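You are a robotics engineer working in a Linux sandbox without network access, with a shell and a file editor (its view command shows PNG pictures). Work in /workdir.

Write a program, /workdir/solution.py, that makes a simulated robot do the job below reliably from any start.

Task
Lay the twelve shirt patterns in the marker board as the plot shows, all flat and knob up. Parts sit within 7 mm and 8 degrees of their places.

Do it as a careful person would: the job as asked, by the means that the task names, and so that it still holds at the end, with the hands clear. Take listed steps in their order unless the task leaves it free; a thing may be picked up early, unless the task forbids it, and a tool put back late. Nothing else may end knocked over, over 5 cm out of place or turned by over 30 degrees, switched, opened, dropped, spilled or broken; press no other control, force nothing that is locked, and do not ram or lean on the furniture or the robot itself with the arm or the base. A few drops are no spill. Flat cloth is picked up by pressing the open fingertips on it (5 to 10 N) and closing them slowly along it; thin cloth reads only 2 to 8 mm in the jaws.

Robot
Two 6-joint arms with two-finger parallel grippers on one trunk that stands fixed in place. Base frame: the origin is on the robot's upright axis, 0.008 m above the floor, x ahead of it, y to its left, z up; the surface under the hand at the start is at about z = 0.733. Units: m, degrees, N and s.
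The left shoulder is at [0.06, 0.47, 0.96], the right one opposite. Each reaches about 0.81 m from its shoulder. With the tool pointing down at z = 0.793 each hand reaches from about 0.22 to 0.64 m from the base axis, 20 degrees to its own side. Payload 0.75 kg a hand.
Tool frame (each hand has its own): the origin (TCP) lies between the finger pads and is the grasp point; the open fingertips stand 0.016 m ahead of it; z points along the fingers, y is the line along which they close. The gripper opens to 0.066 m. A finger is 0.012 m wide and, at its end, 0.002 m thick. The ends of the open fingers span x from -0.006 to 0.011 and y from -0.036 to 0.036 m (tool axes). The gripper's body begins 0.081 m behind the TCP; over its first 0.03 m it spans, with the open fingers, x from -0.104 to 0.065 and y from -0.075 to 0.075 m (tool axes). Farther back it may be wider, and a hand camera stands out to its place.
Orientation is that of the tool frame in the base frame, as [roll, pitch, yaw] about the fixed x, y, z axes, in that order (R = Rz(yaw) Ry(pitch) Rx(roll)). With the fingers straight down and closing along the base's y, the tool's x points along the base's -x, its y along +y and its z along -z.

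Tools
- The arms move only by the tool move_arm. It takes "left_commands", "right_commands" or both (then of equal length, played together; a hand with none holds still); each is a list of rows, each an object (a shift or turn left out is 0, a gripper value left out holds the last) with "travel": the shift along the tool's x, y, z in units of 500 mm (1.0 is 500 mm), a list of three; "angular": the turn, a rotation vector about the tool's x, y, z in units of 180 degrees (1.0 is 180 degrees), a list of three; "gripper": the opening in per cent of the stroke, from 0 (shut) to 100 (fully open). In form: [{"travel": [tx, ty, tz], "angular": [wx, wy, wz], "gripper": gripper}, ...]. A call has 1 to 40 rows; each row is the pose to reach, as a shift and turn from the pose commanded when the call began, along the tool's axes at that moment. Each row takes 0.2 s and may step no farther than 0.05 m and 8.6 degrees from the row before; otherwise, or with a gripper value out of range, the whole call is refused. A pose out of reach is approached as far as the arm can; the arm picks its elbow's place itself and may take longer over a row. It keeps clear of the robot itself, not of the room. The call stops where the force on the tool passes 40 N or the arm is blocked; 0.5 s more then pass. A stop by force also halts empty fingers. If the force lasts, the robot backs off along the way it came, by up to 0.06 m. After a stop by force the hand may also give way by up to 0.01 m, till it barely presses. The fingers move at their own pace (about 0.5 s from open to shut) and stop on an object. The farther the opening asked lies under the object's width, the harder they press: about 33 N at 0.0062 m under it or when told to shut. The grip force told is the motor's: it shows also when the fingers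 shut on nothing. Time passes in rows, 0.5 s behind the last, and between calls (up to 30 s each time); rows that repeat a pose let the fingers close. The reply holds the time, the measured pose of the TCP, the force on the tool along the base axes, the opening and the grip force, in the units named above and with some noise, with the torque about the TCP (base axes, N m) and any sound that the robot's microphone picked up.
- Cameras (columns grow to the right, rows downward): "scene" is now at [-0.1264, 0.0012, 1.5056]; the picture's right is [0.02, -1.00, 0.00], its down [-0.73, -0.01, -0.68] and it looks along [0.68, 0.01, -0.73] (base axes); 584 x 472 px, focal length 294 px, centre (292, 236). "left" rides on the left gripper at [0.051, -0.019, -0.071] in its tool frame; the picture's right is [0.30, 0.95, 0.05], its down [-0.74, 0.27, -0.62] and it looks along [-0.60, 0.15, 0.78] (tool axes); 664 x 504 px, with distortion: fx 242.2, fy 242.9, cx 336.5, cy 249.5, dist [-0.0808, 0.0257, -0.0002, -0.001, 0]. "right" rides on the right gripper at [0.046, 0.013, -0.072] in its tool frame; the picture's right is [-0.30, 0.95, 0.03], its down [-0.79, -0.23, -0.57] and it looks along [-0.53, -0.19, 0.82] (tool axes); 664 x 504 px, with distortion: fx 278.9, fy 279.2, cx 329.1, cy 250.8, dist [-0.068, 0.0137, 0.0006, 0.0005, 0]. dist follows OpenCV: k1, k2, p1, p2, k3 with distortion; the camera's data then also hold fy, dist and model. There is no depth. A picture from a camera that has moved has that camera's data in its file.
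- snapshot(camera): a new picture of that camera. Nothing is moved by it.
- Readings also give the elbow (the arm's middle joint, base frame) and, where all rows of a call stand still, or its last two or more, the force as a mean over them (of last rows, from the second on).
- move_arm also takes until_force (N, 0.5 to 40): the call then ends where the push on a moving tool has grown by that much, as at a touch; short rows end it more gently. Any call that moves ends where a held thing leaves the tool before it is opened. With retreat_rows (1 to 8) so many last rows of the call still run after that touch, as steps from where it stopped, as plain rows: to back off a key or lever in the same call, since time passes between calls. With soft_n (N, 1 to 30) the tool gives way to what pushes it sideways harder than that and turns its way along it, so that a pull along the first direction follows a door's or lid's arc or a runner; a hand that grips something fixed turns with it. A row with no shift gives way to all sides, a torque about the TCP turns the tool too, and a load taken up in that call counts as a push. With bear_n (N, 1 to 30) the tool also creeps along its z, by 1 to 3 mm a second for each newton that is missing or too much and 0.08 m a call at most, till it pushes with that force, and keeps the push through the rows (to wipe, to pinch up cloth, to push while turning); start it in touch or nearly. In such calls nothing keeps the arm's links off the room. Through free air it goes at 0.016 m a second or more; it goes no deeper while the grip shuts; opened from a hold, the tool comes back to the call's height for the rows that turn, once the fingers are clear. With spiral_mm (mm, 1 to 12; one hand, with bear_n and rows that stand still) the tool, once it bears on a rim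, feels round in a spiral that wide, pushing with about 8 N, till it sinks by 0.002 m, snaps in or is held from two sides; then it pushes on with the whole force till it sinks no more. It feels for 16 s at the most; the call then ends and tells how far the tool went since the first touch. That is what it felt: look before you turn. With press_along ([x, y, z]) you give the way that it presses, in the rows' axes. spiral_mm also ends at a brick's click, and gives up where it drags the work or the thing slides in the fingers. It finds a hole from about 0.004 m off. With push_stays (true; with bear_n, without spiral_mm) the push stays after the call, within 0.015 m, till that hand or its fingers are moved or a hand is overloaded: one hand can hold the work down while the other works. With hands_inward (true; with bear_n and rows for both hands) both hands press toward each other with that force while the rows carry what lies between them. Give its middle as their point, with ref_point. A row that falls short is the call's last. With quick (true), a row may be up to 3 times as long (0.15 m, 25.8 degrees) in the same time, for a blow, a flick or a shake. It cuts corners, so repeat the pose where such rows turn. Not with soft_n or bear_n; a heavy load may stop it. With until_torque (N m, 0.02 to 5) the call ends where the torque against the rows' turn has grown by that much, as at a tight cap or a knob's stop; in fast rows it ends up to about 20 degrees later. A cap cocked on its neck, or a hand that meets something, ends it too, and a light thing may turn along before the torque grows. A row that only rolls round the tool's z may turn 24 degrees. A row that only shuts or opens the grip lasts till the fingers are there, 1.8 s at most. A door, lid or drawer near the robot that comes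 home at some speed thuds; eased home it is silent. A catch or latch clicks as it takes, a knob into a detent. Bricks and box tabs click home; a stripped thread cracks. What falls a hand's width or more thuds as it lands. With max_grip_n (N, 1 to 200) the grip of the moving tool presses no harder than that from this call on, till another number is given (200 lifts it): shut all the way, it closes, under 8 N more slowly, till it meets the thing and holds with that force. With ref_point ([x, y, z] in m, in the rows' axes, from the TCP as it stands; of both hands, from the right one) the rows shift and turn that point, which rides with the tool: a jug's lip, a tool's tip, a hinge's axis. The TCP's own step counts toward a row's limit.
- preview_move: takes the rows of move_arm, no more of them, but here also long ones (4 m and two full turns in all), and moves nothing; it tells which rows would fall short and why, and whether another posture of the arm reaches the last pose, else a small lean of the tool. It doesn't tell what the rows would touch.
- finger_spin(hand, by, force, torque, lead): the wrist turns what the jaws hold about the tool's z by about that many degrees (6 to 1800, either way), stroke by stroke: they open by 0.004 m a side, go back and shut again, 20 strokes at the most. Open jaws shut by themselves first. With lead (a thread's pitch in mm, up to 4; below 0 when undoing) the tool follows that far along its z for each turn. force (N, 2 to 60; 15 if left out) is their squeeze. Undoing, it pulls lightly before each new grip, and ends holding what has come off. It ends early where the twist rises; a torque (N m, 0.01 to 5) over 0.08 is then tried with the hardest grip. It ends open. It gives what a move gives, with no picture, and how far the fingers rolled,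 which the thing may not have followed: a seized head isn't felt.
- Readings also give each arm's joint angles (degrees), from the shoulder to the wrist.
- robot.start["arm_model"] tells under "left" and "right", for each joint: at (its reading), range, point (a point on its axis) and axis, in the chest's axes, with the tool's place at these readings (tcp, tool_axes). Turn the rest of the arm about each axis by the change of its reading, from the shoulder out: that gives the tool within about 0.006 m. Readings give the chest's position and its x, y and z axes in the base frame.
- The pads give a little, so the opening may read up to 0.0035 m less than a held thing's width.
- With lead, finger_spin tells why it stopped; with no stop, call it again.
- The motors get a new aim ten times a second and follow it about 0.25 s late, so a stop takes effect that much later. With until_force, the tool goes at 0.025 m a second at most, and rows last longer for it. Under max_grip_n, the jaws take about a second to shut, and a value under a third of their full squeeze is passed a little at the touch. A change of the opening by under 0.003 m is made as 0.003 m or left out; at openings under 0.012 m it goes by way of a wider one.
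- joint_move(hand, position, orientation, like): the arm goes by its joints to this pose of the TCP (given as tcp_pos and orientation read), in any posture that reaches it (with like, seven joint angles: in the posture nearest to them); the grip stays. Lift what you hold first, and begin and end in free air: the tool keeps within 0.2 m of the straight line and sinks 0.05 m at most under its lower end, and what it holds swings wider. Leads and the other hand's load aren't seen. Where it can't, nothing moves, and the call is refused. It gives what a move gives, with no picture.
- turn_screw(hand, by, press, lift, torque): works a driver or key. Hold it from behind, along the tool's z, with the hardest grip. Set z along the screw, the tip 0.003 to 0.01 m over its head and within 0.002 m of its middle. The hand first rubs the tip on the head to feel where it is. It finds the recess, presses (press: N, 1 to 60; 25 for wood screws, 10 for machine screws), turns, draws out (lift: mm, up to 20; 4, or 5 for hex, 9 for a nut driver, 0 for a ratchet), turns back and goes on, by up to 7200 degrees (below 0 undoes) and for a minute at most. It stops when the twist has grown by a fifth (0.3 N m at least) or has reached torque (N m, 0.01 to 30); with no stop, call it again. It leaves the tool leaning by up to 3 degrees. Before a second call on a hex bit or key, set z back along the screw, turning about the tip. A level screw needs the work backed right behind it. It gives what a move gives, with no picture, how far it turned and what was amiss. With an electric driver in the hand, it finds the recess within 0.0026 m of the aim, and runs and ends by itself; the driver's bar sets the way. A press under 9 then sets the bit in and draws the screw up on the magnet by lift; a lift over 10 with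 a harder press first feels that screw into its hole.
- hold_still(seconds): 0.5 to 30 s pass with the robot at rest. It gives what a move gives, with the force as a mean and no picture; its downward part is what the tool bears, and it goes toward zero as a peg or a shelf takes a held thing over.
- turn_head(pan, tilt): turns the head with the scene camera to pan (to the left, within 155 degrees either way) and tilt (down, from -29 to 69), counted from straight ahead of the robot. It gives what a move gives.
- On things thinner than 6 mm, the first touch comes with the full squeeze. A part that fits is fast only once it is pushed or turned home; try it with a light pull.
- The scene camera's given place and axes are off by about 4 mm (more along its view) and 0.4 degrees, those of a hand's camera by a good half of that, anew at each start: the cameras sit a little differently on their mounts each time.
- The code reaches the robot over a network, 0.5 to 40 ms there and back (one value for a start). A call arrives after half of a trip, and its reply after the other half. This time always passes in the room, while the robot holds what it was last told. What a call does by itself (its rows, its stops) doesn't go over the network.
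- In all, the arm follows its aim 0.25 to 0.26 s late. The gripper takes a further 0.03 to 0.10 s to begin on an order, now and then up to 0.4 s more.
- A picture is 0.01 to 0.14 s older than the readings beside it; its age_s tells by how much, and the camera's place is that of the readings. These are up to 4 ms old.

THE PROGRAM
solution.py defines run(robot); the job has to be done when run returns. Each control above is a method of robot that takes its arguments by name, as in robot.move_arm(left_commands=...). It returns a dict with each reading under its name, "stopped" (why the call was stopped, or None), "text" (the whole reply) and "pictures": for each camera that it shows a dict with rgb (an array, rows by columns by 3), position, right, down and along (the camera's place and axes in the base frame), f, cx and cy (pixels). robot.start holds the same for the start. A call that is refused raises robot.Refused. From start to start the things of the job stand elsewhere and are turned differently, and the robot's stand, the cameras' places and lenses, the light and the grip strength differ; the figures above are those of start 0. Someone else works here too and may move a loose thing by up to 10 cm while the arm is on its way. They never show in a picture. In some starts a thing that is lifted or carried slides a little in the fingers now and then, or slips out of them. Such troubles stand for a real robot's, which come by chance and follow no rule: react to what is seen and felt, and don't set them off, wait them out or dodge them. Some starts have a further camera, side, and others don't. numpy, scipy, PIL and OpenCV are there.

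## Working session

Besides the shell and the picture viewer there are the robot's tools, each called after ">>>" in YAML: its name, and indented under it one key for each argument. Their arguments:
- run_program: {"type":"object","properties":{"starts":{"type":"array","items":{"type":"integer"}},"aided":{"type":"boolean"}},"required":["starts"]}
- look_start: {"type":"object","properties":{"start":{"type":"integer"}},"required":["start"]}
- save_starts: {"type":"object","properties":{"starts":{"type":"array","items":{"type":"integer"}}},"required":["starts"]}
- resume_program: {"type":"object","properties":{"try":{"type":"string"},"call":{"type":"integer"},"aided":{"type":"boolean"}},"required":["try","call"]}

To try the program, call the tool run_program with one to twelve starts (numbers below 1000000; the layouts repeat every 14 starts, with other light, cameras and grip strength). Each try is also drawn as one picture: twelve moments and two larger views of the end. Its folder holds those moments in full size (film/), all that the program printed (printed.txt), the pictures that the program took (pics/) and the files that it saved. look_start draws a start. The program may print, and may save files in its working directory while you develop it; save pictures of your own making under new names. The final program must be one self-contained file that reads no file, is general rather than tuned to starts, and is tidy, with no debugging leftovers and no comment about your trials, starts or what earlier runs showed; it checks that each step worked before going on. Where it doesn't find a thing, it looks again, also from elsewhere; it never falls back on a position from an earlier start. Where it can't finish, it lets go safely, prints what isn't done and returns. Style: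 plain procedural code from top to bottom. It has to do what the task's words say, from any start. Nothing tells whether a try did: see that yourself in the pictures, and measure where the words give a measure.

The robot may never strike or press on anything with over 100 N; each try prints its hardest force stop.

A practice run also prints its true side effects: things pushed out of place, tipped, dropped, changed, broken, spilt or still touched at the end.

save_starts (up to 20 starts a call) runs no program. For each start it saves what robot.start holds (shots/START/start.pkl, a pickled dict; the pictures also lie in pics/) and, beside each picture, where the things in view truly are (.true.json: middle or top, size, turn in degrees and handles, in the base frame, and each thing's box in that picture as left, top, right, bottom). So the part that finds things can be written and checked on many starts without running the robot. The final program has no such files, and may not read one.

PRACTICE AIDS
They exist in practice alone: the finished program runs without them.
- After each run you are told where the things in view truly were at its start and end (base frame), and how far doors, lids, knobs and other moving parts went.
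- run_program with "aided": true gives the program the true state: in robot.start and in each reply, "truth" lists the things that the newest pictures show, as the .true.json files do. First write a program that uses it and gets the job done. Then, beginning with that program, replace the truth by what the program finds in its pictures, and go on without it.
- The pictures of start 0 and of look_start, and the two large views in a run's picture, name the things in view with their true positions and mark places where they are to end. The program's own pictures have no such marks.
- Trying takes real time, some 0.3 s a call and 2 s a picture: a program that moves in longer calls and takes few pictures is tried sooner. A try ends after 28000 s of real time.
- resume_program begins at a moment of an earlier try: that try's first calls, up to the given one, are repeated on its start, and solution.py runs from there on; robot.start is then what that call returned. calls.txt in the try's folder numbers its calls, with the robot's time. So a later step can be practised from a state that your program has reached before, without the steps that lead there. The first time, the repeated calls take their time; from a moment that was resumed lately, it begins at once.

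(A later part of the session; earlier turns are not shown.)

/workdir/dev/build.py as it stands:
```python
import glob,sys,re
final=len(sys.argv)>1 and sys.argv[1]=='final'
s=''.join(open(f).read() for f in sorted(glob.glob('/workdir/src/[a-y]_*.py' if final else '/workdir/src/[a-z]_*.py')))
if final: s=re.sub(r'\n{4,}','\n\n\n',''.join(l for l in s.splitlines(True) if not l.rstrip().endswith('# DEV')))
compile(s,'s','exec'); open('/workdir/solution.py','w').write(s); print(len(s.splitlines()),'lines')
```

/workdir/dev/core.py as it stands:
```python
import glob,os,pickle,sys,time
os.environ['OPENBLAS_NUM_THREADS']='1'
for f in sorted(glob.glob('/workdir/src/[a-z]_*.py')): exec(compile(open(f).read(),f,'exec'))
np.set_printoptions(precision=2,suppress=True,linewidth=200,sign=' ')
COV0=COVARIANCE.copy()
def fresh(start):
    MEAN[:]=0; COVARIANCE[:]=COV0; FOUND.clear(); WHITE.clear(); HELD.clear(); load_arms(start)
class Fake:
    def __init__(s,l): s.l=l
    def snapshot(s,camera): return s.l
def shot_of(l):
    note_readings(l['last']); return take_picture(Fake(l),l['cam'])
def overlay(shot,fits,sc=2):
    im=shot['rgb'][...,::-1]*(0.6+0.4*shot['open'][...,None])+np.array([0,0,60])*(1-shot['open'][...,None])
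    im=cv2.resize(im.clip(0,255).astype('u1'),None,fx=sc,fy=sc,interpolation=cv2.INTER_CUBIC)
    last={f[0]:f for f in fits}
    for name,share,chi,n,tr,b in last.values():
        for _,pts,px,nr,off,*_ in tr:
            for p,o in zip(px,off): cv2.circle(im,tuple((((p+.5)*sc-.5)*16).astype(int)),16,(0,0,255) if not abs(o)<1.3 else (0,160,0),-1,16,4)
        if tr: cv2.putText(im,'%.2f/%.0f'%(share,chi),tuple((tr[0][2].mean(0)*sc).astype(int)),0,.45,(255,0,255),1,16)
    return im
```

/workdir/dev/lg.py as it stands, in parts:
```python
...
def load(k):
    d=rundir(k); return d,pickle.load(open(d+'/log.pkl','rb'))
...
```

```bash
cd /workdir/dev && python3 build.py && cd .. && python3 -c "import solution" && df -h . | tail -1 && du -sh runs
```

```text
1358 lines
/dev/vda        252G  4.3G   77G   6% /
1.5G	runs
```

>>> run_program:
  starts: [4,5,6,7,11]
  aided: true

```text
start 4: the program ran to its end; ended at 1477 s after 846 calls; force stops 0; side effects: none; picture: runs/012_start4/film.png
truly, at the start (base frame, m): back pattern middle [0.683, 0.271, 0.743], turned 125.0 degrees; front pattern middle [0.557, -0.24, 0.743], turned -53.0 degrees; front pattern middle [0.518, 0.28, 0.743], turned 52.0 degrees; sleeve pattern middle [0.291, -0.235, 0.743], turned 88.0 degrees; sleeve pattern middle [0.41, -0.243, 0.743], turned -97.0 degrees; yoke pattern middle [0.384, -0.354, 0.743], turned 37.0 degrees; collar pattern middle [0.254, -0.409, 0.743], turned 61.0 degrees; collar stand pattern middle [0.323, 0.165, 0.743], turned 102.0 degrees; cuff pattern middle [0.575, 0.404, 0.743], turned -12.0 degrees; cuff pattern middle [0.373, 0.375, 0.743], turned -86.0 degrees; pocket pattern middle [0.37, 0.291, 0.743], turned -55.0 degrees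; pocket pattern middle [0.416, 0.433, 0.743], turned -107.0 degrees
truly, at the end (base frame, m): back pattern middle [0.43, 0.091, 0.752], turned -102.0 degrees; front pattern middle [0.517, 0.071, 0.752], turned -102.0 degrees; front pattern middle [0.577, 0.059, 0.752], turned 78.0 degrees; sleeve pattern middle [0.462, -0.048, 0.752], turned 78.0 degrees; sleeve pattern middle [0.389, -0.035, 0.752], turned -102.0 degrees; yoke pattern middle [0.517, -0.046, 0.752], turned -101.0 degrees; collar pattern middle [0.539, -0.052, 0.752], turned -102.0 degrees; collar stand pattern middle [0.554, -0.056, 0.752], turned -102.0 degrees; cuff pattern middle [0.439, 0.187, 0.743], turned -96.0 degrees; cuff pattern middle [0.576, -0.038, 0.752], turned -102.0 degrees; pocket pattern middle [0.532, -0.111, 0.752], turned -102.0 degrees; pocket pattern middle [0.502, -0.105, 0.752], turned -102.0 degrees; overlock thread cone middle [0.357, -0.811, 0.788], turned -102.0 degrees; cone dish middle [0.265, -0.793, 0.742], turned -102.0 degrees; overlock thread cone middle [0.338, -0.902, 0.788], turned -102.0 degrees
Not done: cuff 1 not in place.
calls 846 cpu 93 50 STOP stopped in row 15 (left hand): the held thing left the tool; the commanded pose is now the measured one; 58 FAILED cuff 1 F F F; 64 FAILED cuff 1 F F F; 70 FAILED cuff 1 F F F; 76 FAILED cuff 1 F F F; 82 FAILED cuff 1 F F F; 88 FAILED cuff 1 F F F; 94 FAILED cuff 1 F F F; 159 FAILED pocket 1 T F F; 209 FAILED pocket 1 T T T; 236 FAILED pocket 1 T T T; 452 FAILED yoke F F F

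start 5: the program ran to its end; ended at 982 s after 700 calls; force stops 0; side effects: none; picture: runs/012_start5/film.png
truly, at the start (base frame, m): back pattern middle [0.48, 0.337, 0.746], turned 115.0 degrees; front pattern middle [0.581, -0.323, 0.746], turned 78.0 degrees; front pattern middle [0.298, 0.14, 0.746], turned 10.0 degrees; sleeve pattern middle [0.318, -0.296, 0.746], turned 91.0 degrees; sleeve pattern middle [0.438, -0.404, 0.746], turned -96.0 degrees; yoke pattern middle [0.593, -0.467, 0.746], turned -21.0 degrees; collar pattern middle [0.261, 0.024, 0.746], turned 85.0 degrees; collar stand pattern middle [0.471, -0.573, 0.746], turned 89.0 degrees; cuff pattern middle [0.565, 0.124, 0.746], turned -103.0 degrees; cuff pattern middle [0.708, 0.196, 0.746], turned 131.0 degrees; pocket pattern middle [0.494, 0.183, 0.746], turned -116.0 degrees; pocket pattern middle [0.293, 0.287, 0.746], turned 8.0 degrees
truly, at the end (base frame, m): back pattern middle [0.377, -0.017, 0.756], turned -88.0 degrees; front pattern middle [0.468, -0.012, 0.756], turned -88.0 degrees; front pattern middle [0.53, -0.013, 0.756], turned 92.0 degrees; sleeve pattern middle [0.444, -0.147, 0.756], turned 92.0 degrees; sleeve pattern middle [0.367, -0.151, 0.756], turned -88.0 degrees; yoke pattern middle [0.498, -0.128, 0.756], turned -88.0 degrees; collar pattern middle [0.521, -0.129, 0.756], turned -87.0 degrees; collar stand pattern middle [0.537, -0.132, 0.756], turned -88.0 degrees; cuff pattern middle [0.555, -0.11, 0.756], turned -88.0 degrees; cuff pattern middle [0.556, -0.16, 0.756], turned 92.0 degrees; pocket pattern middle [0.492, -0.188, 0.756], turned -88.0 degrees; pocket pattern middle [0.529, -0.191, 0.756], turned -88.0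 degrees
All twelve patterns lie flat in their places.
calls 700 cpu 56 230 FAILED cuff 1 T F F; 233 FAILED cuff 1 F F F; 294 FAILED cuff 1 T T T; 386 FAILED collar stand T T T; 620 FAILED left front T F F

start 6: the program ran to its end; ended at 932 s after 664 calls; force stops 0; side effects: none; picture: runs/012_start6/film.png
truly, at the start (base frame, m): back pattern middle [0.55, 0.304, 0.747], turned -78.0 degrees; front pattern middle [0.49, 0.477, 0.747], turned -1.0 degrees; front pattern middle [0.365, -0.309, 0.747], turned 97.0 degrees; sleeve pattern middle [0.638, -0.412, 0.747], turned -122.0 degrees; sleeve pattern middle [0.527, -0.244, 0.747], turned -68.0 degrees; yoke pattern middle [0.681, -0.214, 0.747], turned -18.0 degrees; collar pattern middle [0.424, 0.246, 0.747], turned -180.0 degrees; collar stand pattern middle [0.443, -0.417, 0.747], turned -172.0 degrees; cuff pattern middle [0.323, 0.139, 0.747], turned -68.0 degrees; cuff pattern middle [0.609, 0.519, 0.747], turned 125.0 degrees; pocket pattern middle [0.541, 0.184, 0.747], turned 28.0 degrees; pocket pattern middle [0.689, 0.308, 0.747], turned -17.0 degrees
truly, at the end (base frame, m): back pattern middle [0.436, 0.073, 0.757], turned -90.0 degrees; front pattern middle [0.531, 0.072, 0.757], turned -91.0 degrees; front pattern middle [0.592, 0.071, 0.757], turned 90.0 degrees; sleeve pattern middle [0.421, -0.063, 0.757], turned -90.0 degrees; sleeve pattern middle [0.498, -0.06, 0.757], turned 89.0 degrees; yoke pattern middle [0.554, -0.048, 0.757], turned -91.0 degrees; collar pattern middle [0.577, -0.048, 0.757], turned -91.0 degrees; collar stand pattern middle [0.596, -0.05, 0.757], turned -90.0 degrees; cuff pattern middle [0.612, -0.08, 0.757], turned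 -90.0 degrees; cuff pattern middle [0.612, -0.028, 0.757], turned 90.0 degrees; pocket pattern middle [0.547, -0.11, 0.757], turned -90.0 degrees; pocket pattern middle [0.583, -0.109, 0.757], turned -91.0 degrees; cone dish middle [0.45, -0.827, 0.747], turned -90.0 degrees
All twelve patterns lie flat in their places.
calls 664 cpu 54

start 7: the program ran to its end; ended at 850 s after 566 calls; force stops 0; side effects: none; picture: runs/012_start7/film.png
truly, at the start (base frame, m): back pattern middle [0.706, -0.186, 0.741], turned 2.0 degrees; front pattern middle [0.575, 0.395, 0.741], turned -165.0 degrees; front pattern middle [0.375, 0.322, 0.741], turned 80.0 degrees; sleeve pattern middle [0.333, -0.204, 0.741], turned 82.0 degrees; sleeve pattern middle [0.459, -0.131, 0.741], turned 3.0 degrees; yoke pattern middle [0.295, 0.326, 0.741], turned -130.0 degrees; collar pattern middle [0.317, -0.424, 0.741], turned 75.0 degrees; collar stand pattern middle [0.632, -0.321, 0.741], turned 113.0 degrees; cuff pattern middle [0.469, 0.47, 0.741], turned -30.0 degrees; cuff pattern middle [0.618, 0.273, 0.741], turned 161.0 degrees; pocket pattern middle [0.318, 0.493, 0.741], turned 108.0 degrees; pocket pattern middle [0.64, 0.504, 0.741], turned -123.0 degrees
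truly, at the end (base frame, m): back pattern middle [0.388, 0.142, 0.752], turned -91.0 degrees; front pattern middle [0.485, 0.14, 0.752], turned -91.0 degrees; front pattern middle [0.551, 0.137, 0.752], turned 89.0 degrees; sleeve pattern middle [0.452, -0.001, 0.752], turned 88.0 degrees; sleeve pattern middle [0.369, 0.0, 0.752], turned -92.0 degrees; yoke pattern middle [0.511, 0.012, 0.752], turned -92.0 degrees; collar pattern middle [0.532, 0.012, 0.752], turned -91.0 degrees; collar stand pattern middle [0.551, 0.01, 0.752], turned -91.0 degrees; cuff pattern middle [0.569, -0.02, 0.752], turned 89.0 degrees; cuff pattern middle [0.57, 0.032, 0.752], turned 89.0 degrees; pocket pattern middle [0.538, -0.054, 0.752], turned -91.0 degrees; pocket pattern middle [0.504, -0.053, 0.752], turned -92.0 degrees; overlock thread cone middle [0.483, -0.763, 0.786], turned -91.0 degrees; cone dish middle [0.389, -0.762, 0.74], turned -91.0 degrees; overlock thread cone middle [0.48, -0.856, 0.786], turned -91.0 degrees; cone dish middle [0.386, -0.856, 0.74], turned -91.0 degrees
All twelve patterns lie flat in their places.
calls 566 cpu 49

start 11: the program ran to its end; ended at 1874 s after 1253 calls; force stops 3, the hardest at 54 N; side effects: none; picture: runs/012_start11/film.png
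truly, at the start (base frame, m): back pattern middle [0.587, 0.395, 0.74], turned 164.0 degrees; front pattern middle [0.386, 0.328, 0.74], turned 97.0 degrees; front pattern middle [0.345, -0.171, 0.74], turned 104.0 degrees; sleeve pattern middle [0.388, -0.392, 0.74], turned -138.0 degrees; sleeve pattern middle [0.474, -0.158, 0.74], turned 147.0 degrees; yoke pattern middle [0.645, -0.136, 0.74], turned -67.0 degrees; collar pattern middle [0.299, 0.368, 0.74], turned 98.0 degrees; collar stand pattern middle [0.718, -0.355, 0.74], turned -68.0 degrees; cuff pattern middle [0.667, 0.207, 0.74], turned -27.0 degrees; cuff pattern middle [0.473, 0.654, 0.74], turned -117.0 degrees; pocket pattern middle [0.346, 0.468, 0.74], turned -102.0 degrees; pocket pattern middle [0.425, 0.444, 0.74], turned -65.0 degrees
truly, at the end (base frame, m): back pattern middle [0.416, 0.151, 0.75], turned -88.0 degrees; front pattern middle [0.51, 0.154, 0.75], turned -88.0 degrees; front pattern middle [0.575, 0.158, 0.75], turned 92.0 degrees; sleeve pattern middle [0.484, 0.016, 0.75], turned 91.0 degrees; sleeve pattern middle [0.404, 0.011, 0.75], turned -88.0 degrees; yoke pattern middle [0.541, 0.031, 0.75], turned -88.0 degrees; collar pattern middle [0.564, 0.033, 0.75], turned -88.0 degrees; collar stand pattern middle [0.58, 0.037, 0.75], turned -88.0 degrees; cuff pattern middle [0.602, -0.001, 0.75], turned -88.0 degrees; cuff pattern middle [0.599, 0.055, 0.75], turned 92.0 degrees; pocket pattern middle [0.539, -0.032, 0.75], turned -88.0 degrees; pocket pattern middle [0.572, -0.032, 0.75], turned -88.0 degrees; cone dish middle [0.47, -0.75, 0.74], turned -88.0 degrees; overlock thread cone middle [0.564, -0.746, 0.79], turned -88.0 degrees
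All twelve patterns lie flat in their places.
calls 1253 cpu 105 86 STOP the arm would meet the; 86 FAILED cuff 1 T F F; 88 STOP the arm would meet the; 88 FAILED cuff 1 T F F; 90 STOP the arm would meet the; 90 FAILED cuff 1 T F F; 178 FAILED pocket 2 T F F; 181 FAILED pocket 2 F F F; 276 STOP stopped in row 25 (left hand): the force on the tool passed its limit at 40 N (the readings are from after the stop); the commanded pose is now the measured one; 276 FAILED cuff 2 T F F; 278 STOP stopped in row 5 (left hand): the force on the tool passed its limit at 54 N (the readings are from after the stop); the commanded pose is now the measured one; 278 FAILED cuff 2 T F F
```

```bash
cd /workdir/dev && cat lg.py && python3 lg.py 012_start4 35 110 1 | cut -c1-260
```

```text
from core import *
def rundir(k):
    return sorted(glob.glob(f'/workdir/runs/*{k}'))[-1]
def load(k):
    d=rundir(k); return d,pickle.load(open(d+'/log.pkl','rb'))
def restore(st):
    k=len(MEAN)-len(st['MEAN'])
    if k:
        st['MEAN']=np.insert(st['MEAN'],[4]*k,0)
        if st['COV'] is not None: st['COV']=np.insert(np.insert(st['COV'],[4]*k,0,0),[4]*k,0,1)
    MEAN[:]=st['MEAN']
    if st['COV'] is not None: COVARIANCE[:]=st['COV']
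    for k in ('FOUND','HELD','WHITE','PLACES','CARD'): globals()[k].clear(); globals()[k].update(st[k])
    for h in ARM: ARM[h].update(st['ARM'][h])
def picfile(d,E,c):
    S=[e[1] for e in E if e[0]=='call' and e[2]=='snapshot']; e=[e for e in E if e[0]=='call' and e[1]==c][0]
    fs=sorted(f for f in glob.glob(d+'/pics/*.png') if '/000_' not in f); fs.sort(key=lambda f:int(os.path.basename(f).split('_')[0]))
    f=d+'/pics/%03d_%s.png'%(c,e[3]['camera'])
    return (fs[S.index(c)] if len(fs)==len(S) else f),e
def reshot(d,E,c):
    f,e=picfile(d,E,c); cam=e[3]['camera']; restore(e[5])
    return take_picture(Fake({'pictures':{cam:dict(e[4]['pictures'][cam],rgb=cv2.imread(f)[...,::-1])}}),cam)
def true_pose(n,t,s):
    o=OUTLINE[n]; c=(o.min(0)+o.max(0))/2*s
    return turned(t['yaw']*DEG,[*t['centre'][:2],t['centre'][2]-.01*s])@frame([*-c,0])
def truth_of(n,T):
    k=KIND[n].replace('left ','').replace('right ','')+' pattern'; p=body_pose(n); c=[t for t in T or [] if t['name']==k]
    return min(c,key=lambda t:length(t['centre'][:2]-p[:2,3])) if c else None
def show(d,E,calls,out='a.png',cols=2,sc=1.2):
    ims=[]
    S=[e[1] for e in E if e[0]=='call' and e[2]=='snapshot']
    for c in calls:
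        c=max(k for k in S if k<=c)
        shot=reshot(d,E,c); F=[f for e in E if e[0]=='fits' and e[1]==c for f in e[2]]; im=overlay(shot,F,sc); cv2.putText(im,str(c),(5,22),0,.7,(0,255,255),2); ims.append(cv2.resize(im,(int(664*sc),int(504*sc)))[:int(400*sc)])
    while len(ims)%cols: ims.append(ims[0]*0)
    cv2.imwrite(out,np.vstack([np.hstack(ims[i:i+cols]) for i in range(0,len(ims),cols)]))
def listing(E,a=0,b=1e9,v=0):
    for e in E:
        if not a<=e[1]<=b: continue
        if e[0]=='note' and (not e[3] or v>1 or (v and e[2][0]!='miss')): print(e[1],*map(fmt,e[2]))
        if e[0]=='fits' and v: print(e[1],' fits',' '.join('%s:%d/%d'%(f[0][:3]+f[0][-1],f[1]*100,f[2]) for f in e[2]),*['find %s:%d'%(f[0],f[1]*100) for f in e[3] if f[1]])
        if e[0]=='check' and e[3]:
            restore(e[4]); n=e[3]; t=truth_of(n,e[5]); p=body_pose(n); s=''
            if t: q=true_pose(n,t,size()); s='err %s %.1f tilt %d/%.1f'%(fmt((p-q)[:3,3]*1e3),wrapped(yaw_of(p)-yaw_of(q))/DEG,t['tilt'],np.arccos(min(p[2,2],1))/DEG)+' z %s'%t['foot_top_z']
            if n in HELD: s+=' slid %s %s'%(fmt(MEAN[BLOCK[n]][:3]*1e3),fmt(MEAN[BLOCK[n]][3:]/DEG))
            if e[2]=='laid': s+=' off %s %.1f'%(fmt((in_board(p[:3,3])-PLACES[n][:2,3])*1e3),wrapped(yaw_of(p)-yaw_of(from_board(PLACES[n])))/DEG)
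            if v or e[2]!='held': print(e[1],e[2],n,s)
if __name__=='__main__':
    d,E=load(sys.argv[1]); a=sys.argv[2:]
    if a and a[0]=='show': show(d,E,list(map(int,a[1:])))
    else: listing(E,*map(int,a))
36 route 0.03
36  fits boad:96/2 back:96/3 rigt:99/4 cuf1:95/3 cuf2:97/1 poc1:89/0 find cuff 2:75 find pocket 1:70 find pocket 2:62
38 route 0.02
38  fits back:98/0 rigt:99/2 cuf1:98/3 cuf2:100/1 poc1:57/2 poc1:60/2
40 plan cuff 1 left 0 90 0.10 5.00 [0.40 0.03]
40 route 0.04
40  fits boad:93/0 back:96/1 rigt:100/1 yoke:42/13 yoke:50/2 cold:95/1 cuf1:95/4 cuf2:100/4 poc1:51/3 poc1:52/3 poc2:100/1 find pocket 2:88
42  fits boad:91/0 back:92/1 left:72/4 left:71/2 rigt:99/2 cuf2:95/4 poc1:62/3 poc1:65/2 cuf1:100/2 find cuff 1:85
43 settled 0 1.80
44  fits boad:91/0 cuf1:98/5
45 settled 0 0.27
46 pregrip cuff 1 err [-1.08 -2.44 -0.57] 179.7 tilt 0/0.0 z [0.733, 0.752]
46  fits cuf1:98/2
47 grip 9.80
49 held cuff 1 err [-1.73 -2.33 -0.45] 179.8 tilt 0/0.7 z [0.788, 0.807] slid [-0.43 0.12 -0.19] [-0.02 0.65 -89.82]
49 route 0.14
49  fits cuf1:98/0 back:97/1 cuf2:100/1 poc1:72/0 poc1:71/0 poc2:94/0
50 STOP stopped in row 15 (left hand): the held thing left the tool; the commanded pose is now the measured one
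50 held cuff 1 err [61.05 -177.32 51.52] -9.5 tilt 0/0.5 z [0.733, 0.752] slid [-0.43 0.12 -0.19] [-0.02 0.65 -89.82]
50 held cuff 1 err [61.05 -177.32 51.52] -9.5 tilt 0/0.5 z [0.733, 0.752] slid [-0.43 0.12 -0.19] [-0.02 0.65 -89.82]
53  fits boad:97/0 back:100/0 rigt:98/1 cuf1:44/35 cuf1:54/14 cuf2:96/0 poc1:51/0 poc1:52/0 poc2:98/1
55 flat cuff 1 -5.24 6.72 -7.39 0.89
55 put cuff 1 err [-0.40 3.84 0.64] 4.3 tilt 141/13.6 z [0.721, 0.765]
55 plan cuff 1 left 0 90 0.12 5.00 [0.40 0.03]
55  fits boad:99/0 back:98/0 rigt:98/5 cuf1:52/20 cuf1:88/19 cuf2:97/0 poc1:57/1 poc1:67/0 poc2:95/1
56 route 0.33
58 FAILED cuff 1 False False False
58 route 0.00
58  fits boad:99/0 back:97/1 rigt:97/1 cuf2:100/0 poc1:61/0 poc1:57/0 poc2:96/2 find cuff 1:44
60 route 0.02
60  fits boad:95/0 back:98/0 rigt:100/1 cold:96/0 cuf2:96/0 poc1:54/0 poc1:61/0 poc2:93/3 cuf1:63/4 find cuff 1:53
62 plan cuff 1 left 0 105 0.10 5.01 [0.40 0.03]
62 route 0.33
62  fits boad:88/0 back:96/2 rigt:99/1 yoke:47/8 yoke:57/4 cold:100/2 cuf2:97/3 poc1:50/2 poc1:51/1 poc2:100/1 cuf1:95/3 find cuff 1:65
64 FAILED cuff 1 False False False
64 route 0.09
64  fits boad:98/3 left:95/0 rigt:100/0 sle2:91/0 cold:98/0 cuf2:98/2 poc2:96/6 find cuff 1:46
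66 route 0.02
66  fits boad:95/0 back:98/0 rigt:100/2 cold:94/1 cuf2:96/1 poc1:63/0 poc1:70/0 poc2:98/5 cuf1:62/4 find cuff 1:52
68 plan cuff 1 left 0 0 0.18 5.01 [0.40 0.03]
68 route 0.13
68  fits boad:90/0 back:95/1 rigt:99/1 yoke:58/10 yoke:59/4 cold:100/2 cuf2:97/2 poc1:55/0 poc1:52/0 poc2:100/1 cuf1:99/4 find cuff 1:64
70 FAILED cuff 1 False False False
70 route 0.05
70  fits boad:98/3 back:100/0 rigt:97/0 cold:97/0 cuf2:90/4 poc1:84/0 poc1:71/0 poc2:86/1 poc2:92/0 find cuff 1:38
72 route 0.02
72  fits boad:95/0 back:98/0 rigt:98/1 cold:95/1 cuf2:97/0 poc1:63/0 poc1:64/0 poc2:94/2 cuf1:63/7 find cuff 1:52
74 plan cuff 1 left 0 195 0.19 5.01 [0.40 0.03]
74 route 0.10
74  fits boad:88/0 back:95/2 rigt:99/1 yoke:50/9 yoke:58/6 cold:100/1 cuf2:97/2 poc1:57/0 poc1:51/1 poc2:100/0 cuf1:99/3 find cuff 1:65
76 FAILED cuff 1 False False False
76 route 0.04
76  fits boad:99/2 back:97/1 left:91/3 rigt:99/4 cold:99/0 find cuff 1:44
78 route 0.02
78  fits boad:95/0 back:97/0 rigt:97/2 cold:97/1 cuf2:96/0 poc1:63/0 poc1:64/0 poc2:94/1 cuf1:60/5 find cuff 1:53
80 plan cuff 1 left -10 315 0.77 5.05 [0.40 0.03]
80 route 0.11
80  fits boad:90/0 back:95/2 rigt:99/1 yoke:51/8 yoke:55/4 cold:100/2 cuf2:97/3 poc1:55/0 poc1:51/1 poc2:100/1 cuf1:98/4 find cuff 1:65
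82 FAILED cuff 1 False False False
82 route 0.02
82  fits boad:99/2 back:94/1 rigt:100/1 cold:100/0 poc2:98/0 cuf1:50/4 find cuff 1:58
84 route 0.02
84  fits boad:96/0 back:98/1 rigt:91/1 cold:96/1 cuf2:95/0 poc1:61/0 poc1:61/0 poc2:86/2 poc2:100/2 cuf1:62/6 find cuff 1:51
86 plan cuff 1 left -10 150 0.86 5.05 [0.40 0.03]
86 route 0.30
86  fits boad:88/0 back:94/1 rigt:99/2 yoke:60/7 yoke:40/1 cold:100/2 cuf2:97/2 poc1:58/0 poc1:53/2 poc2:100/1 cuf1:98/4 find cuff 1:65
88 FAILED cuff 1 False False False
88 route 0.06
88  fits boad:99/3 back:100/2 rigt:100/0 sle1:94/0 sle2:99/5 yoke:36/0 yoke:43/3 colr:86/1 cold:100/3 poc2:88/1 poc2:100/7 cuf1:65/0 find cuff 1:65
90 route 0.02
90  fits boad:95/0 back:98/1 rigt:99/2 cold:95/0 cuf2:96/0 poc1:63/0 poc1:58/0 poc2:100/7 cuf1:57/4 find cuff 1:52
92 plan cuff 1 left -20 240 0.73 5.26 [0.40 -0.00]
92 route 0.25
92  fits boad:88/0 back:95/2 rigt:99/1 yoke:57/4 yoke:49/3 cold:100/1 cuf2:97/2 poc1:57/0 poc1:60/1 poc2:100/3 cuf1:99/4 find cuff 1:63
94 FAILED cuff 1 False False False
94 plan pocket 2 left 0 315 0.13 4.72 [0.40 0.03]
94 route 0.08
94  fits boad:99/1 back:100/0 rigt:100/4 cuf2:98/8 poc1:55/0 poc1:61/0 poc2:87/2 poc2:89/0 cuf1:43/3 find cuff 1:56
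96  fits boad:96/1 back:98/0 left:89/3 left:91/1 rigt:98/1 sle1:97/4 sle2:97/2 yoke:51/2 yoke:50/7 cold:97/2 cuf2:100/6 poc2:100/6 find pocket 2:80
97 settled 0 1.75
98  fits back:98/0 rigt:100/1 cuf2:100/0 poc2:98/5
100 settled 1 0.49
101 pregrip pocket 2 err [-0.92 -0.49 0.53] 0.3 tilt 0/0.0 z [0.733, 0.752]
101  fits rigt:100/2 cuf2:94/0 poc2:100/4
102 grip 10.00
104 held pocket 2 err [-0.99 -0.70 1.34] -0.4 tilt 0/0.5 z [0.785, 0.805] slid [0.61 0.19 0.19] [-0.05 0.35 44.73]
104 route 0.02
104  fits poc2:98/0 back:98/0 rigt:99/0 cuf2:100/1
106 held pocket 2 err [-2.49 1.03 0.83] 0.4 tilt 0/0.7 z [0.786, 0.805] slid [0.18 -0.19 -0.54] [0.15 -0.05 44.67]
106  fits boad:98/1 poc2:98/10 sle1:100/0 yoke:37/17 yoke:37/0
107 settled 1 1.70
108 held pocket 2 err [-2.58 1.29 0.96] -0.0 tilt 1/0.1 z [0.751, 0.771] slid [0.21 0.03 -0.27] [0.08 0.50 44.73]
108  fits boad:98/0 poc2:100/3 sle1:100/0 yoke:30/12 yoke:30/2
109 settled 1 1.10
```

```bash
cd /workdir/dev && python3 lg.py 012_start4 show 55 58 62 64 && python3 - <<'E'
from lg import *
d,E=load('012_start4')
for e in E:
    if e[0]=='call' and e[1] in (50,): print({k:v for k,v in e[4].items() if k in('text','heard')})
for e in E:
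    if e[0]=='call' and e[1] in (55,58):
        for t in e[4]['truth']: print(t)
        print()
E
```

```text
{'text': "clock: 133.9\nleft_tcp_pos: [0.4386, 0.1974, 0.8081]\nleft_orientation: [-179.1, -0.4, 176.9]\nleft_force: [-3.0, 2.2, -0.8]\nleft_torque: [-0.03, -0.12, 0.0]\nleft_width: 0.0\nleft_gripper_force: 24.0\nleft_joint angles: [35.3, 34.0, 0.0, 89.9, 1.3, 56.0, 31.4]\nleft_elbow: [0.2371, 0.3438, 1.1748]\nright_tcp_pos: [0.3018, -0.5492, 1.0492]\nright_orientation: [179.6, 0.8, 179.3]\nright_force: [0.6, 0.0, -0.5]\nright_torque: [0.06, -0.01, 0.03]\nright_width: 0.066\nright_gripper_force: 0.0\nright_joint angles: [-18.6, -20.1, 0.0, 112.6, 0.6, 86.9, -18.0]\nright_elbow: [0.0151, -0.455, 1.262]\nleft joints allow a turn about the tool's z of: [200.0, -140.0]\nchest position: [0.0, 0.0, 0.96]\nchest axes: [[1.0, 0.0, 0.0], [0.0, 1.0, 0.0], [0.0, 0.0, 1.0]]\nhead pan, tilt: [0.1, 47.1]\nstopped in row 15 (left hand): the held thing left the tool; the commanded pose is now the measured one"}
{'name': 'back pattern', 'centre': [0.683, 0.271, 0.743], 'size': [0.142, 0.114, 0.019], 'yaw': 125.0, 'tilt': 0, 'foot_top_z': [0.733, 0.752]}
{'name': 'front pattern', 'centre': [0.557, -0.24, 0.743], 'size': [0.142, 0.06, 0.019], 'yaw': -53.0, 'tilt': 0, 'foot_top_z': [0.733, 0.752]}
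{'name': 'front pattern', 'centre': [0.518, 0.28, 0.743], 'size': [0.142, 0.06, 0.019], 'yaw': 52.0, 'tilt': 0, 'foot_top_z': [0.733, 0.752]}
{'name': 'sleeve pattern', 'centre': [0.291, -0.235, 0.743], 'size': [0.115, 0.083, 0.019], 'yaw': 88.0, 'tilt': 0, 'foot_top_z': [0.733, 0.752]}
{'name': 'sleeve pattern', 'centre': [0.41, -0.243, 0.743], 'size': [0.115, 0.083, 0.019], 'yaw': -97.0, 'tilt': 0, 'foot_top_z': [0.733, 0.752]}
{'name': 'yoke pattern', 'centre': [0.384, -0.354, 0.743], 'size': [0.087, 0.023, 0.019], 'yaw': 37.0, 'tilt': 0, 'foot_top_z': [0.733, 0.752]}
{'name': 'collar pattern', 'centre': [0.254, -0.409, 0.743], 'size': [0.083, 0.016, 0.019], 'yaw': 61.0, 'tilt': 0, 'foot_top_z': [0.733, 0.752]}
{'name': 'collar stand pattern', 'centre': [0.323, 0.165, 0.743], 'size': [0.087, 0.013, 0.019], 'yaw': 102.0, 'tilt': 0, 'foot_top_z': [0.733, 0.752]}
{'name': 'cuff pattern', 'centre': [0.439, 0.187, 0.743], 'size': [0.047, 0.019, 0.019], 'yaw': -96.0, 'tilt': 141, 'foot_top_z': [0.721, 0.765]}
{'name': 'cuff pattern', 'centre': [0.373, 0.375, 0.743], 'size': [0.047, 0.019, 0.019], 'yaw': -86.0, 'tilt': 0, 'foot_top_z': [0.733, 0.752]}
{'name': 'pocket pattern', 'centre': [0.37, 0.291, 0.743], 'size': [0.026, 0.028, 0.019], 'yaw': -55.0, 'tilt': 0, 'foot_top_z': [0.733, 0.752]}
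{'name': 'pocket pattern', 'centre': [0.416, 0.433, 0.743], 'size': [0.026, 0.028, 0.019], 'yaw': -107.0, 'tilt': 0, 'foot_top_z': [0.733, 0.752]}
{'name': 'overlock thread cone', 'centre': [0.357, -0.811, 0.788], 'size': [0.058, 0.058, 0.11], 'yaw': -102.0, 'tilt': 0, 'foot_top_z': [0.733, 0.843]}
{'name': 'cone dish', 'centre': [0.265, -0.793, 0.742], 'size': [0.064, 0.064, 0.018], 'yaw': -102.0, 'tilt': 0, 'foot_top_z': [0.733, 0.751]}
{'name': 'overlock thread cone', 'centre': [0.338, -0.902, 0.788], 'size': [0.058, 0.058, 0.11], 'yaw': -102.0, 'tilt': 0, 'foot_top_z': [0.733, 0.843]}

{'name': 'back pattern', 'centre': [0.683, 0.271, 0.743], 'size': [0.142, 0.114, 0.019], 'yaw': 125.0, 'tilt': 0, 'foot_top_z': [0.733, 0.752]}
{'name': 'front pattern', 'centre': [0.557, -0.24, 0.743], 'size': [0.142, 0.06, 0.019], 'yaw': -53.0, 'tilt': 0, 'foot_top_z': [0.733, 0.752]}
{'name': 'front pattern', 'centre': [0.518, 0.28, 0.743], 'size': [0.142, 0.06, 0.019], 'yaw': 52.0, 'tilt': 0, 'foot_top_z': [0.733, 0.752]}
{'name': 'sleeve pattern', 'centre': [0.291, -0.235, 0.743], 'size': [0.115, 0.083, 0.019], 'yaw': 88.0, 'tilt': 0, 'foot_top_z': [0.733, 0.752]}
{'name': 'sleeve pattern', 'centre': [0.41, -0.243, 0.743], 'size': [0.115, 0.083, 0.019], 'yaw': -97.0, 'tilt': 0, 'foot_top_z': [0.733, 0.752]}
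{'name': 'yoke pattern', 'centre': [0.384, -0.354, 0.743], 'size': [0.087, 0.023, 0.019], 'yaw': 37.0, 'tilt': 0, 'foot_top_z': [0.733, 0.752]}
{'name': 'collar pattern', 'centre': [0.254, -0.409, 0.743], 'size': [0.083, 0.016, 0.019], 'yaw': 61.0, 'tilt': 0, 'foot_top_z': [0.733, 0.752]}
{'name': 'collar stand pattern', 'centre': [0.323, 0.165, 0.743], 'size': [0.087, 0.013, 0.019], 'yaw': 102.0, 'tilt': 0, 'foot_top_z': [0.733, 0.752]}
{'name': 'cuff pattern', 'centre': [0.439, 0.187, 0.743], 'size': [0.047, 0.019, 0.019], 'yaw': -96.0, 'tilt': 141, 'foot_top_z': [0.721, 0.765]}
{'name': 'cuff pattern', 'centre': [0.373, 0.375, 0.743], 'size': [0.047, 0.019, 0.019], 'yaw': -86.0, 'tilt': 0, 'foot_top_z': [0.733, 0.752]}
{'name': 'pocket pattern', 'centre': [0.37, 0.291, 0.743], 'size': [0.026, 0.028, 0.019], 'yaw': -55.0, 'tilt': 0, 'foot_top_z': [0.733, 0.752]}
{'name': 'pocket pattern', 'centre': [0.416, 0.433, 0.743], 'size': [0.026, 0.028, 0.019], 'yaw': -107.0, 'tilt': 0, 'foot_top_z': [0.733, 0.752]}
{'name': 'overlock thread cone', 'centre': [0.357, -0.811, 0.788], 'size': [0.058, 0.058, 0.11], 'yaw': -102.0, 'tilt': 0, 'foot_top_z': [0.733, 0.843]}
{'name': 'cone dish', 'centre': [0.265, -0.793, 0.742], 'size': [0.064, 0.064, 0.018], 'yaw': -102.0, 'tilt': 0, 'foot_top_z': [0.733, 0.751]}
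{'name': 'overlock thread cone', 'centre': [0.338, -0.902, 0.788], 'size': [0.058, 0.058, 0.11], 'yaw': -102.0, 'tilt': 0, 'foot_top_z': [0.733, 0.843]}
```

View /workdir/dev/a.png

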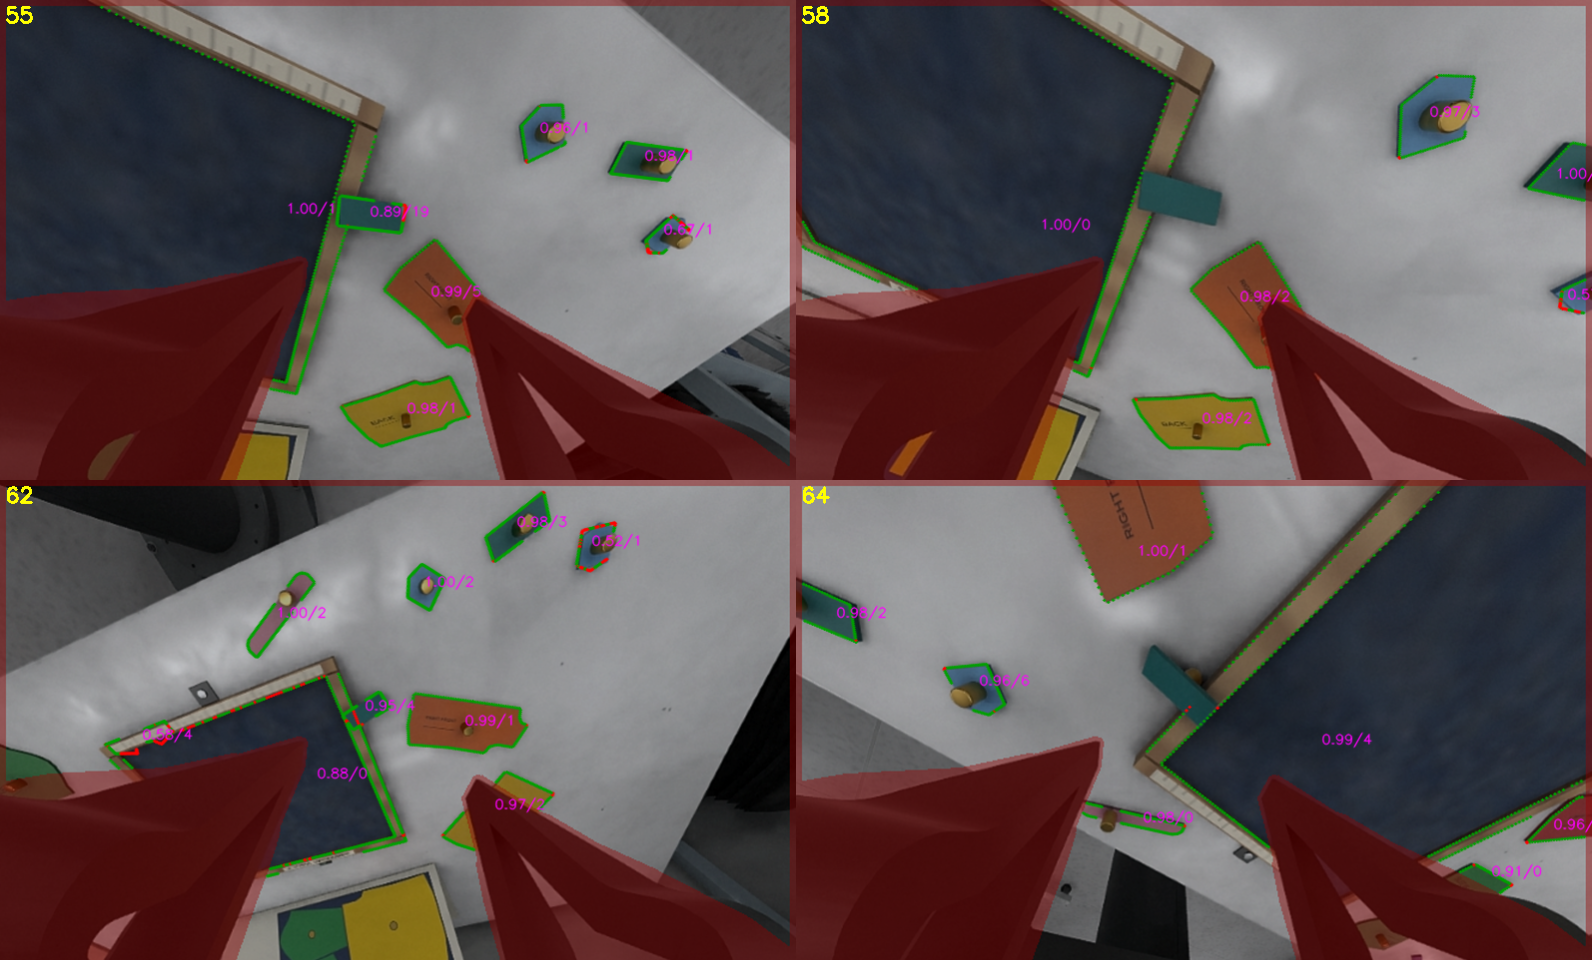

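```bash
cd /workdir/dev && python3 lg.py 012_start11 0 1300 0 | cut -c1-170 | grep -v "pregrip\|^[0-9]* grip\| pack \| flat " | head -150
```

```text
32 missing collar stand cuff 1 yoke pocket 1 cuff 2 pocket 2 collar
57 plan cuff 1 left -29 345 1.14 9.41 [0.40 0.09]
84 put cuff 1 err [3.44 -2.98 -0.77] 179.0 tilt 0/0.0 z [0.74, 0.76]
84 plan cuff 1 right -42 120 1.45 3.44 None
85 route 2.39
86 STOP the arm would meet the
86 FAILED cuff 1 True False False
86 plan cuff 1 right -42 120 3.45 3.44 None
87 route 5.43
88 STOP the arm would meet the
88 FAILED cuff 1 True False False
88 plan cuff 1 right -42 120 5.45 3.44 None
89 route 8.01
90 STOP the arm would meet the
90 FAILED cuff 1 True False False
90 plan cuff 1 left 0 285 0.12 8.93 [0.40 0.09]
91 route 2.04
114 put cuff 1 err [3.67 -3.07 -0.76] 179.2 tilt 0/0.0 z [0.74, 0.76]
114 plan cuff 1 left 0 285 0.12 8.93 [0.40 0.09]
135 put cuff 1 err [3.63 -3.53 -0.64] 179.2 tilt 0/0.0 z [0.74, 0.76]
135 plan cuff 1 left 0 285 0.12 8.92 [0.40 0.09]
154 put cuff 1 err [4.15 -2.92 -0.69] 178.8 tilt 0/0.0 z [0.74, 0.76]
154 plan cuff 1 left 0 285 0.12 8.92 [0.40 0.09]
174 put cuff 1 err [3.75 -3.79 -0.79] 179.0 tilt 0/0.0 z [0.74, 0.76]
174 plan pocket 2 left 0 300 0.14 6.08 [0.40 0.03]
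178 FAILED pocket 2 True False False
178 plan pocket 2 left 0 45 0.17 6.08 [0.40 0.03]
181 FAILED pocket 2 False False False
185 plan pocket 2 left 0 180 0.17 6.09 [0.40 0.03]
207 put pocket 2 err [2.72 -3.52 -1.41] -1.2 tilt 0/0.0 z [0.74, 0.76]
207 plan pocket 2 right -29 285 0.69 1.22 None
234 unsettled 1.34 False
240 laid pocket 2 err [1.85 -5.36 -1.34] -0.8 tilt 0/0.0 z [0.74, 0.76] off [1.63 0.99] -0.1
240 plan pocket 1 left -36 210 1.27 2.79 None
269 unsettled 1.57 False
275 laid pocket 1 err [1.88 -4.74 -1.24] -0.7 tilt 0/0.0 z [0.74, 0.76] off [0.37 2.05] 0.1
275 plan cuff 2 left -36 255 0.99 1.56 None
276 STOP stopped in row 25 (left hand): the force on the tool passed its limit at 40 N (the readings are from after the stop); the commanded pose is now the measured one
276 FAILED cuff 2 True False False
276 plan cuff 2 left -36 30 1.06 1.51 None
278 STOP stopped in row 5 (left hand): the force on the tool passed its limit at 54 N (the readings are from after the stop); the commanded pose is now the measured one
278 FAILED cuff 2 True False False
278 plan cuff 2 left -36 75 1.30 1.56 None
308 unsettled 1.39 False
314 laid cuff 2 err [3.10 -6.09 -1.07] -1.0 tilt 0/0.0 z [0.74, 0.76] off [1.72 0.11] -0.2
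314 plan collar stand right -29 270 1.12 8.19 [0.42 -0.30]
340 put collar stand err [-1.30 -3.55 -1.10] -1.1 tilt 0/0.0 z [0.73, 0.75]
340 plan collar stand right -42 300 1.43 2.73 None
374 unsettled 1.75 False
380 laid collar stand err [3.08 -6.22 -1.06] -0.6 tilt 0/0.0 z [0.74, 0.76] off [2.22 2.14] 0.2
380 plan collar left -29 210 0.60 0.81 None
384 FAILED collar False False False
386 plan collar left -29 255 0.92 0.83 None
416 laid collar err [3.15 -6.08 -1.02] -0.7 tilt 0/0.0 z [0.74, 0.76] off [0.96 1.50] 0.1
416 plan yoke right -36 300 1.11 1.38 None
449 unsettled 1.80 False
455 laid yoke err [2.66 -5.61 -0.92] -1.2 tilt 0/0.0 z [0.74, 0.76] off [1.75 1.00] -0.5
455 plan sleeve 1 right -20 120 0.34 0.62 None
490 unsettled 1.85 False
496 laid sleeve 1 err [2.54 -4.30 -0.93] -1.0 tilt 0/0.0 z [0.74, 0.76] off [-0.11 -0.22] -0.2
496 plan right front left -42 15 2.79 2.08 None
511 route 1.04
527 unsettled 1.33 False
533 laid right front err [4.71 -6.18 -0.78] -0.5 tilt 0/0.0 z [0.74, 0.76] off [0.42 1.60] 0.3
533 plan sleeve 2 right -10 285 0.19 0.23 None
559 unsettled 1.88 False
563 unsettled 1.78 False
569 laid sleeve 2 err [2.14 -2.89 -0.91] -0.8 tilt 2/1.8 z [0.74, 0.765] off [1.34 1.18] 1.0
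569 plan sleeve 2 left -10 255 0.22 0.21 None
597 unsettled 2.55 False
601 unsettled 2.55 False
607 laid sleeve 2 err [2.88 -3.61 -0.65] -1.2 tilt 2/1.8 z [0.74, 0.765] off [-1.00 1.00] -1.5
607 plan sleeve 2 left -10 255 0.22 0.21 None
633 unsettled 5.12 False
637 unsettled 5.16 False
643 laid sleeve 2 err [2.60 -3.48 -0.90] -0.9 tilt 2/2.3 z [0.74, 0.765] off [-2.18 2.72] -0.1
643 plan sleeve 2 left -10 255 0.22 0.21 None
673 unsettled 5.75 False
677 unsettled 6.02 False
683 laid sleeve 2 err [2.42 -3.19 -1.06] -0.8 tilt 2/1.8 z [0.74, 0.764] off [1.53 3.48] -1.0
683 plan sleeve 2 left -10 255 0.22 0.21 None
710 unsettled 5.30 False
714 unsettled 5.72 False
720 laid sleeve 2 err [2.32 -3.24 -1.23] -0.9 tilt 2/1.8 z [0.74, 0.764] off [1.54 3.37] -1.1
720 plan sleeve 2 left -10 255 0.22 0.21 None
744 unsettled 5.10 False
748 unsettled 5.28 False
754 laid sleeve 2 err [2.47 -3.75 -1.47] -1.0 tilt 1/0.9 z [0.744, 0.766] off [7.01 0.37] -0.2
754 plan sleeve 2 left -10 255 0.21 0.21 None
756 FAILED sleeve 2 False False False
758 plan sleeve 2 right -10 285 0.21 0.23 None
764 FAILED sleeve 2 True False False
764 plan left front left 0 105 0.12 0.14 None
794 laid left front err [5.07 -4.86 -1.19] -0.8 tilt 0/0.0 z [0.74, 0.76] off [-0.42 2.60] -0.0
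794 plan back left 0 75 0.17 0.15 None
821 unsettled 3.70 True
821 FAILED back True True True
831 unsettled 3.79 False
836 put back err [7.57 -7.55 -1.18] -0.5 tilt 0/0.0 z [0.73, 0.75]
836 plan back left 0 255 0.17 0.20 None
866 unsettled 3.57 True
866 FAILED back True True True
883 put back err [8.23 -5.64 -1.18] -1.0 tilt 0/0.0 z [0.73, 0.75]
883 plan back left 0 315 0.39 0.25 None
918 unsettled 4.61 True
918 FAILED back True True True
933 put back err [6.81 -5.93 -1.21] -0.9 tilt 0/0.0 z [0.73, 0.75]
933 plan back left 0 135 0.40 0.26 None
946 FAILED back True False False
946 plan back left 0 195 0.56 0.35 None
976 unsettled 4.44 True
976 FAILED back True True True
992 put back err [8.23 -6.65 -1.26] -1.4 tilt 0/0.0 z [0.73, 0.75]
992 plan back left -10 30 0.70 0.29 None
1026 unsettled 4.38 True
1026 FAILED back True True True
1033 STOP stopped in row 2 (left hand): the force on the tool passed its limit at 40 N (the readings are from after the stop); the commanded pose is now the measured one
1033 unsettled 7.10 False
1038 put back err [7.72 -6.99 -1.35] -0.5 tilt 0/0.0 z [0.73, 0.75]
1038 plan back left -29 285 1.11 0.63 None
1071 unsettled 6.84 True
1071 FAILED back True True True
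1082 unsettled 5.11 False
1087 put back err [7.62 -5.70 -1.20] -1.0 tilt 0/0.0 z [0.73, 0.75]
1087 plan back left -20 345 1.27 0.47 None
1102 FAILED back True False False
1107 inspected
1107 plan cuff 1 right -42 120 1.47 5.38 None
1108 route 2.45
1109 STOP the arm would meet the
1109 FAILED cuff 1 True False False
1109 plan cuff 1 right -42 120 3.47 5.38 None
1110 route 7.58
1111 STOP the arm would meet the
1111 FAILED cuff 1 True False False
1111 plan cuff 1 right -42 120 5.47 5.38 None
1112 route 7.50
1113 STOP the arm would meet the
1113 FAILED cuff 1 True False False
1113 plan cuff 1 left 0 285 0.12 11.04 [0.40 0.12]
1114 route 1.23
1139 put cuff 1 err [3.98 -3.81 -1.24] 178.9 tilt 0/0.0 z [0.74, 0.76]
1139 plan cuff 1 right -42 120 5.13 5.39 None
1140 route 2.36
1188 laid cuff 1 err [2.38 -5.99 -1.22] 179.4 tilt 0/0.0 z [0.74, 0.76] off [4.01 1.45] 0.2
1188 plan sleeve 2 left -10 255 0.21 0.21 None
1219 laid sleeve 2 err [2.45 -4.03 -1.22] -0.6 tilt 0/0.0 z [0.74, 0.76] off [1.32 0.46] 0.1
1219 plan back left 0 75 0.17 0.15 None
1247 laid back err [5.11 -4.27 -1.20] -0.9 tilt 0/0.0 z [0.74, 0.76] off [-0.39 0.59] -0.1
1251 inspected
```

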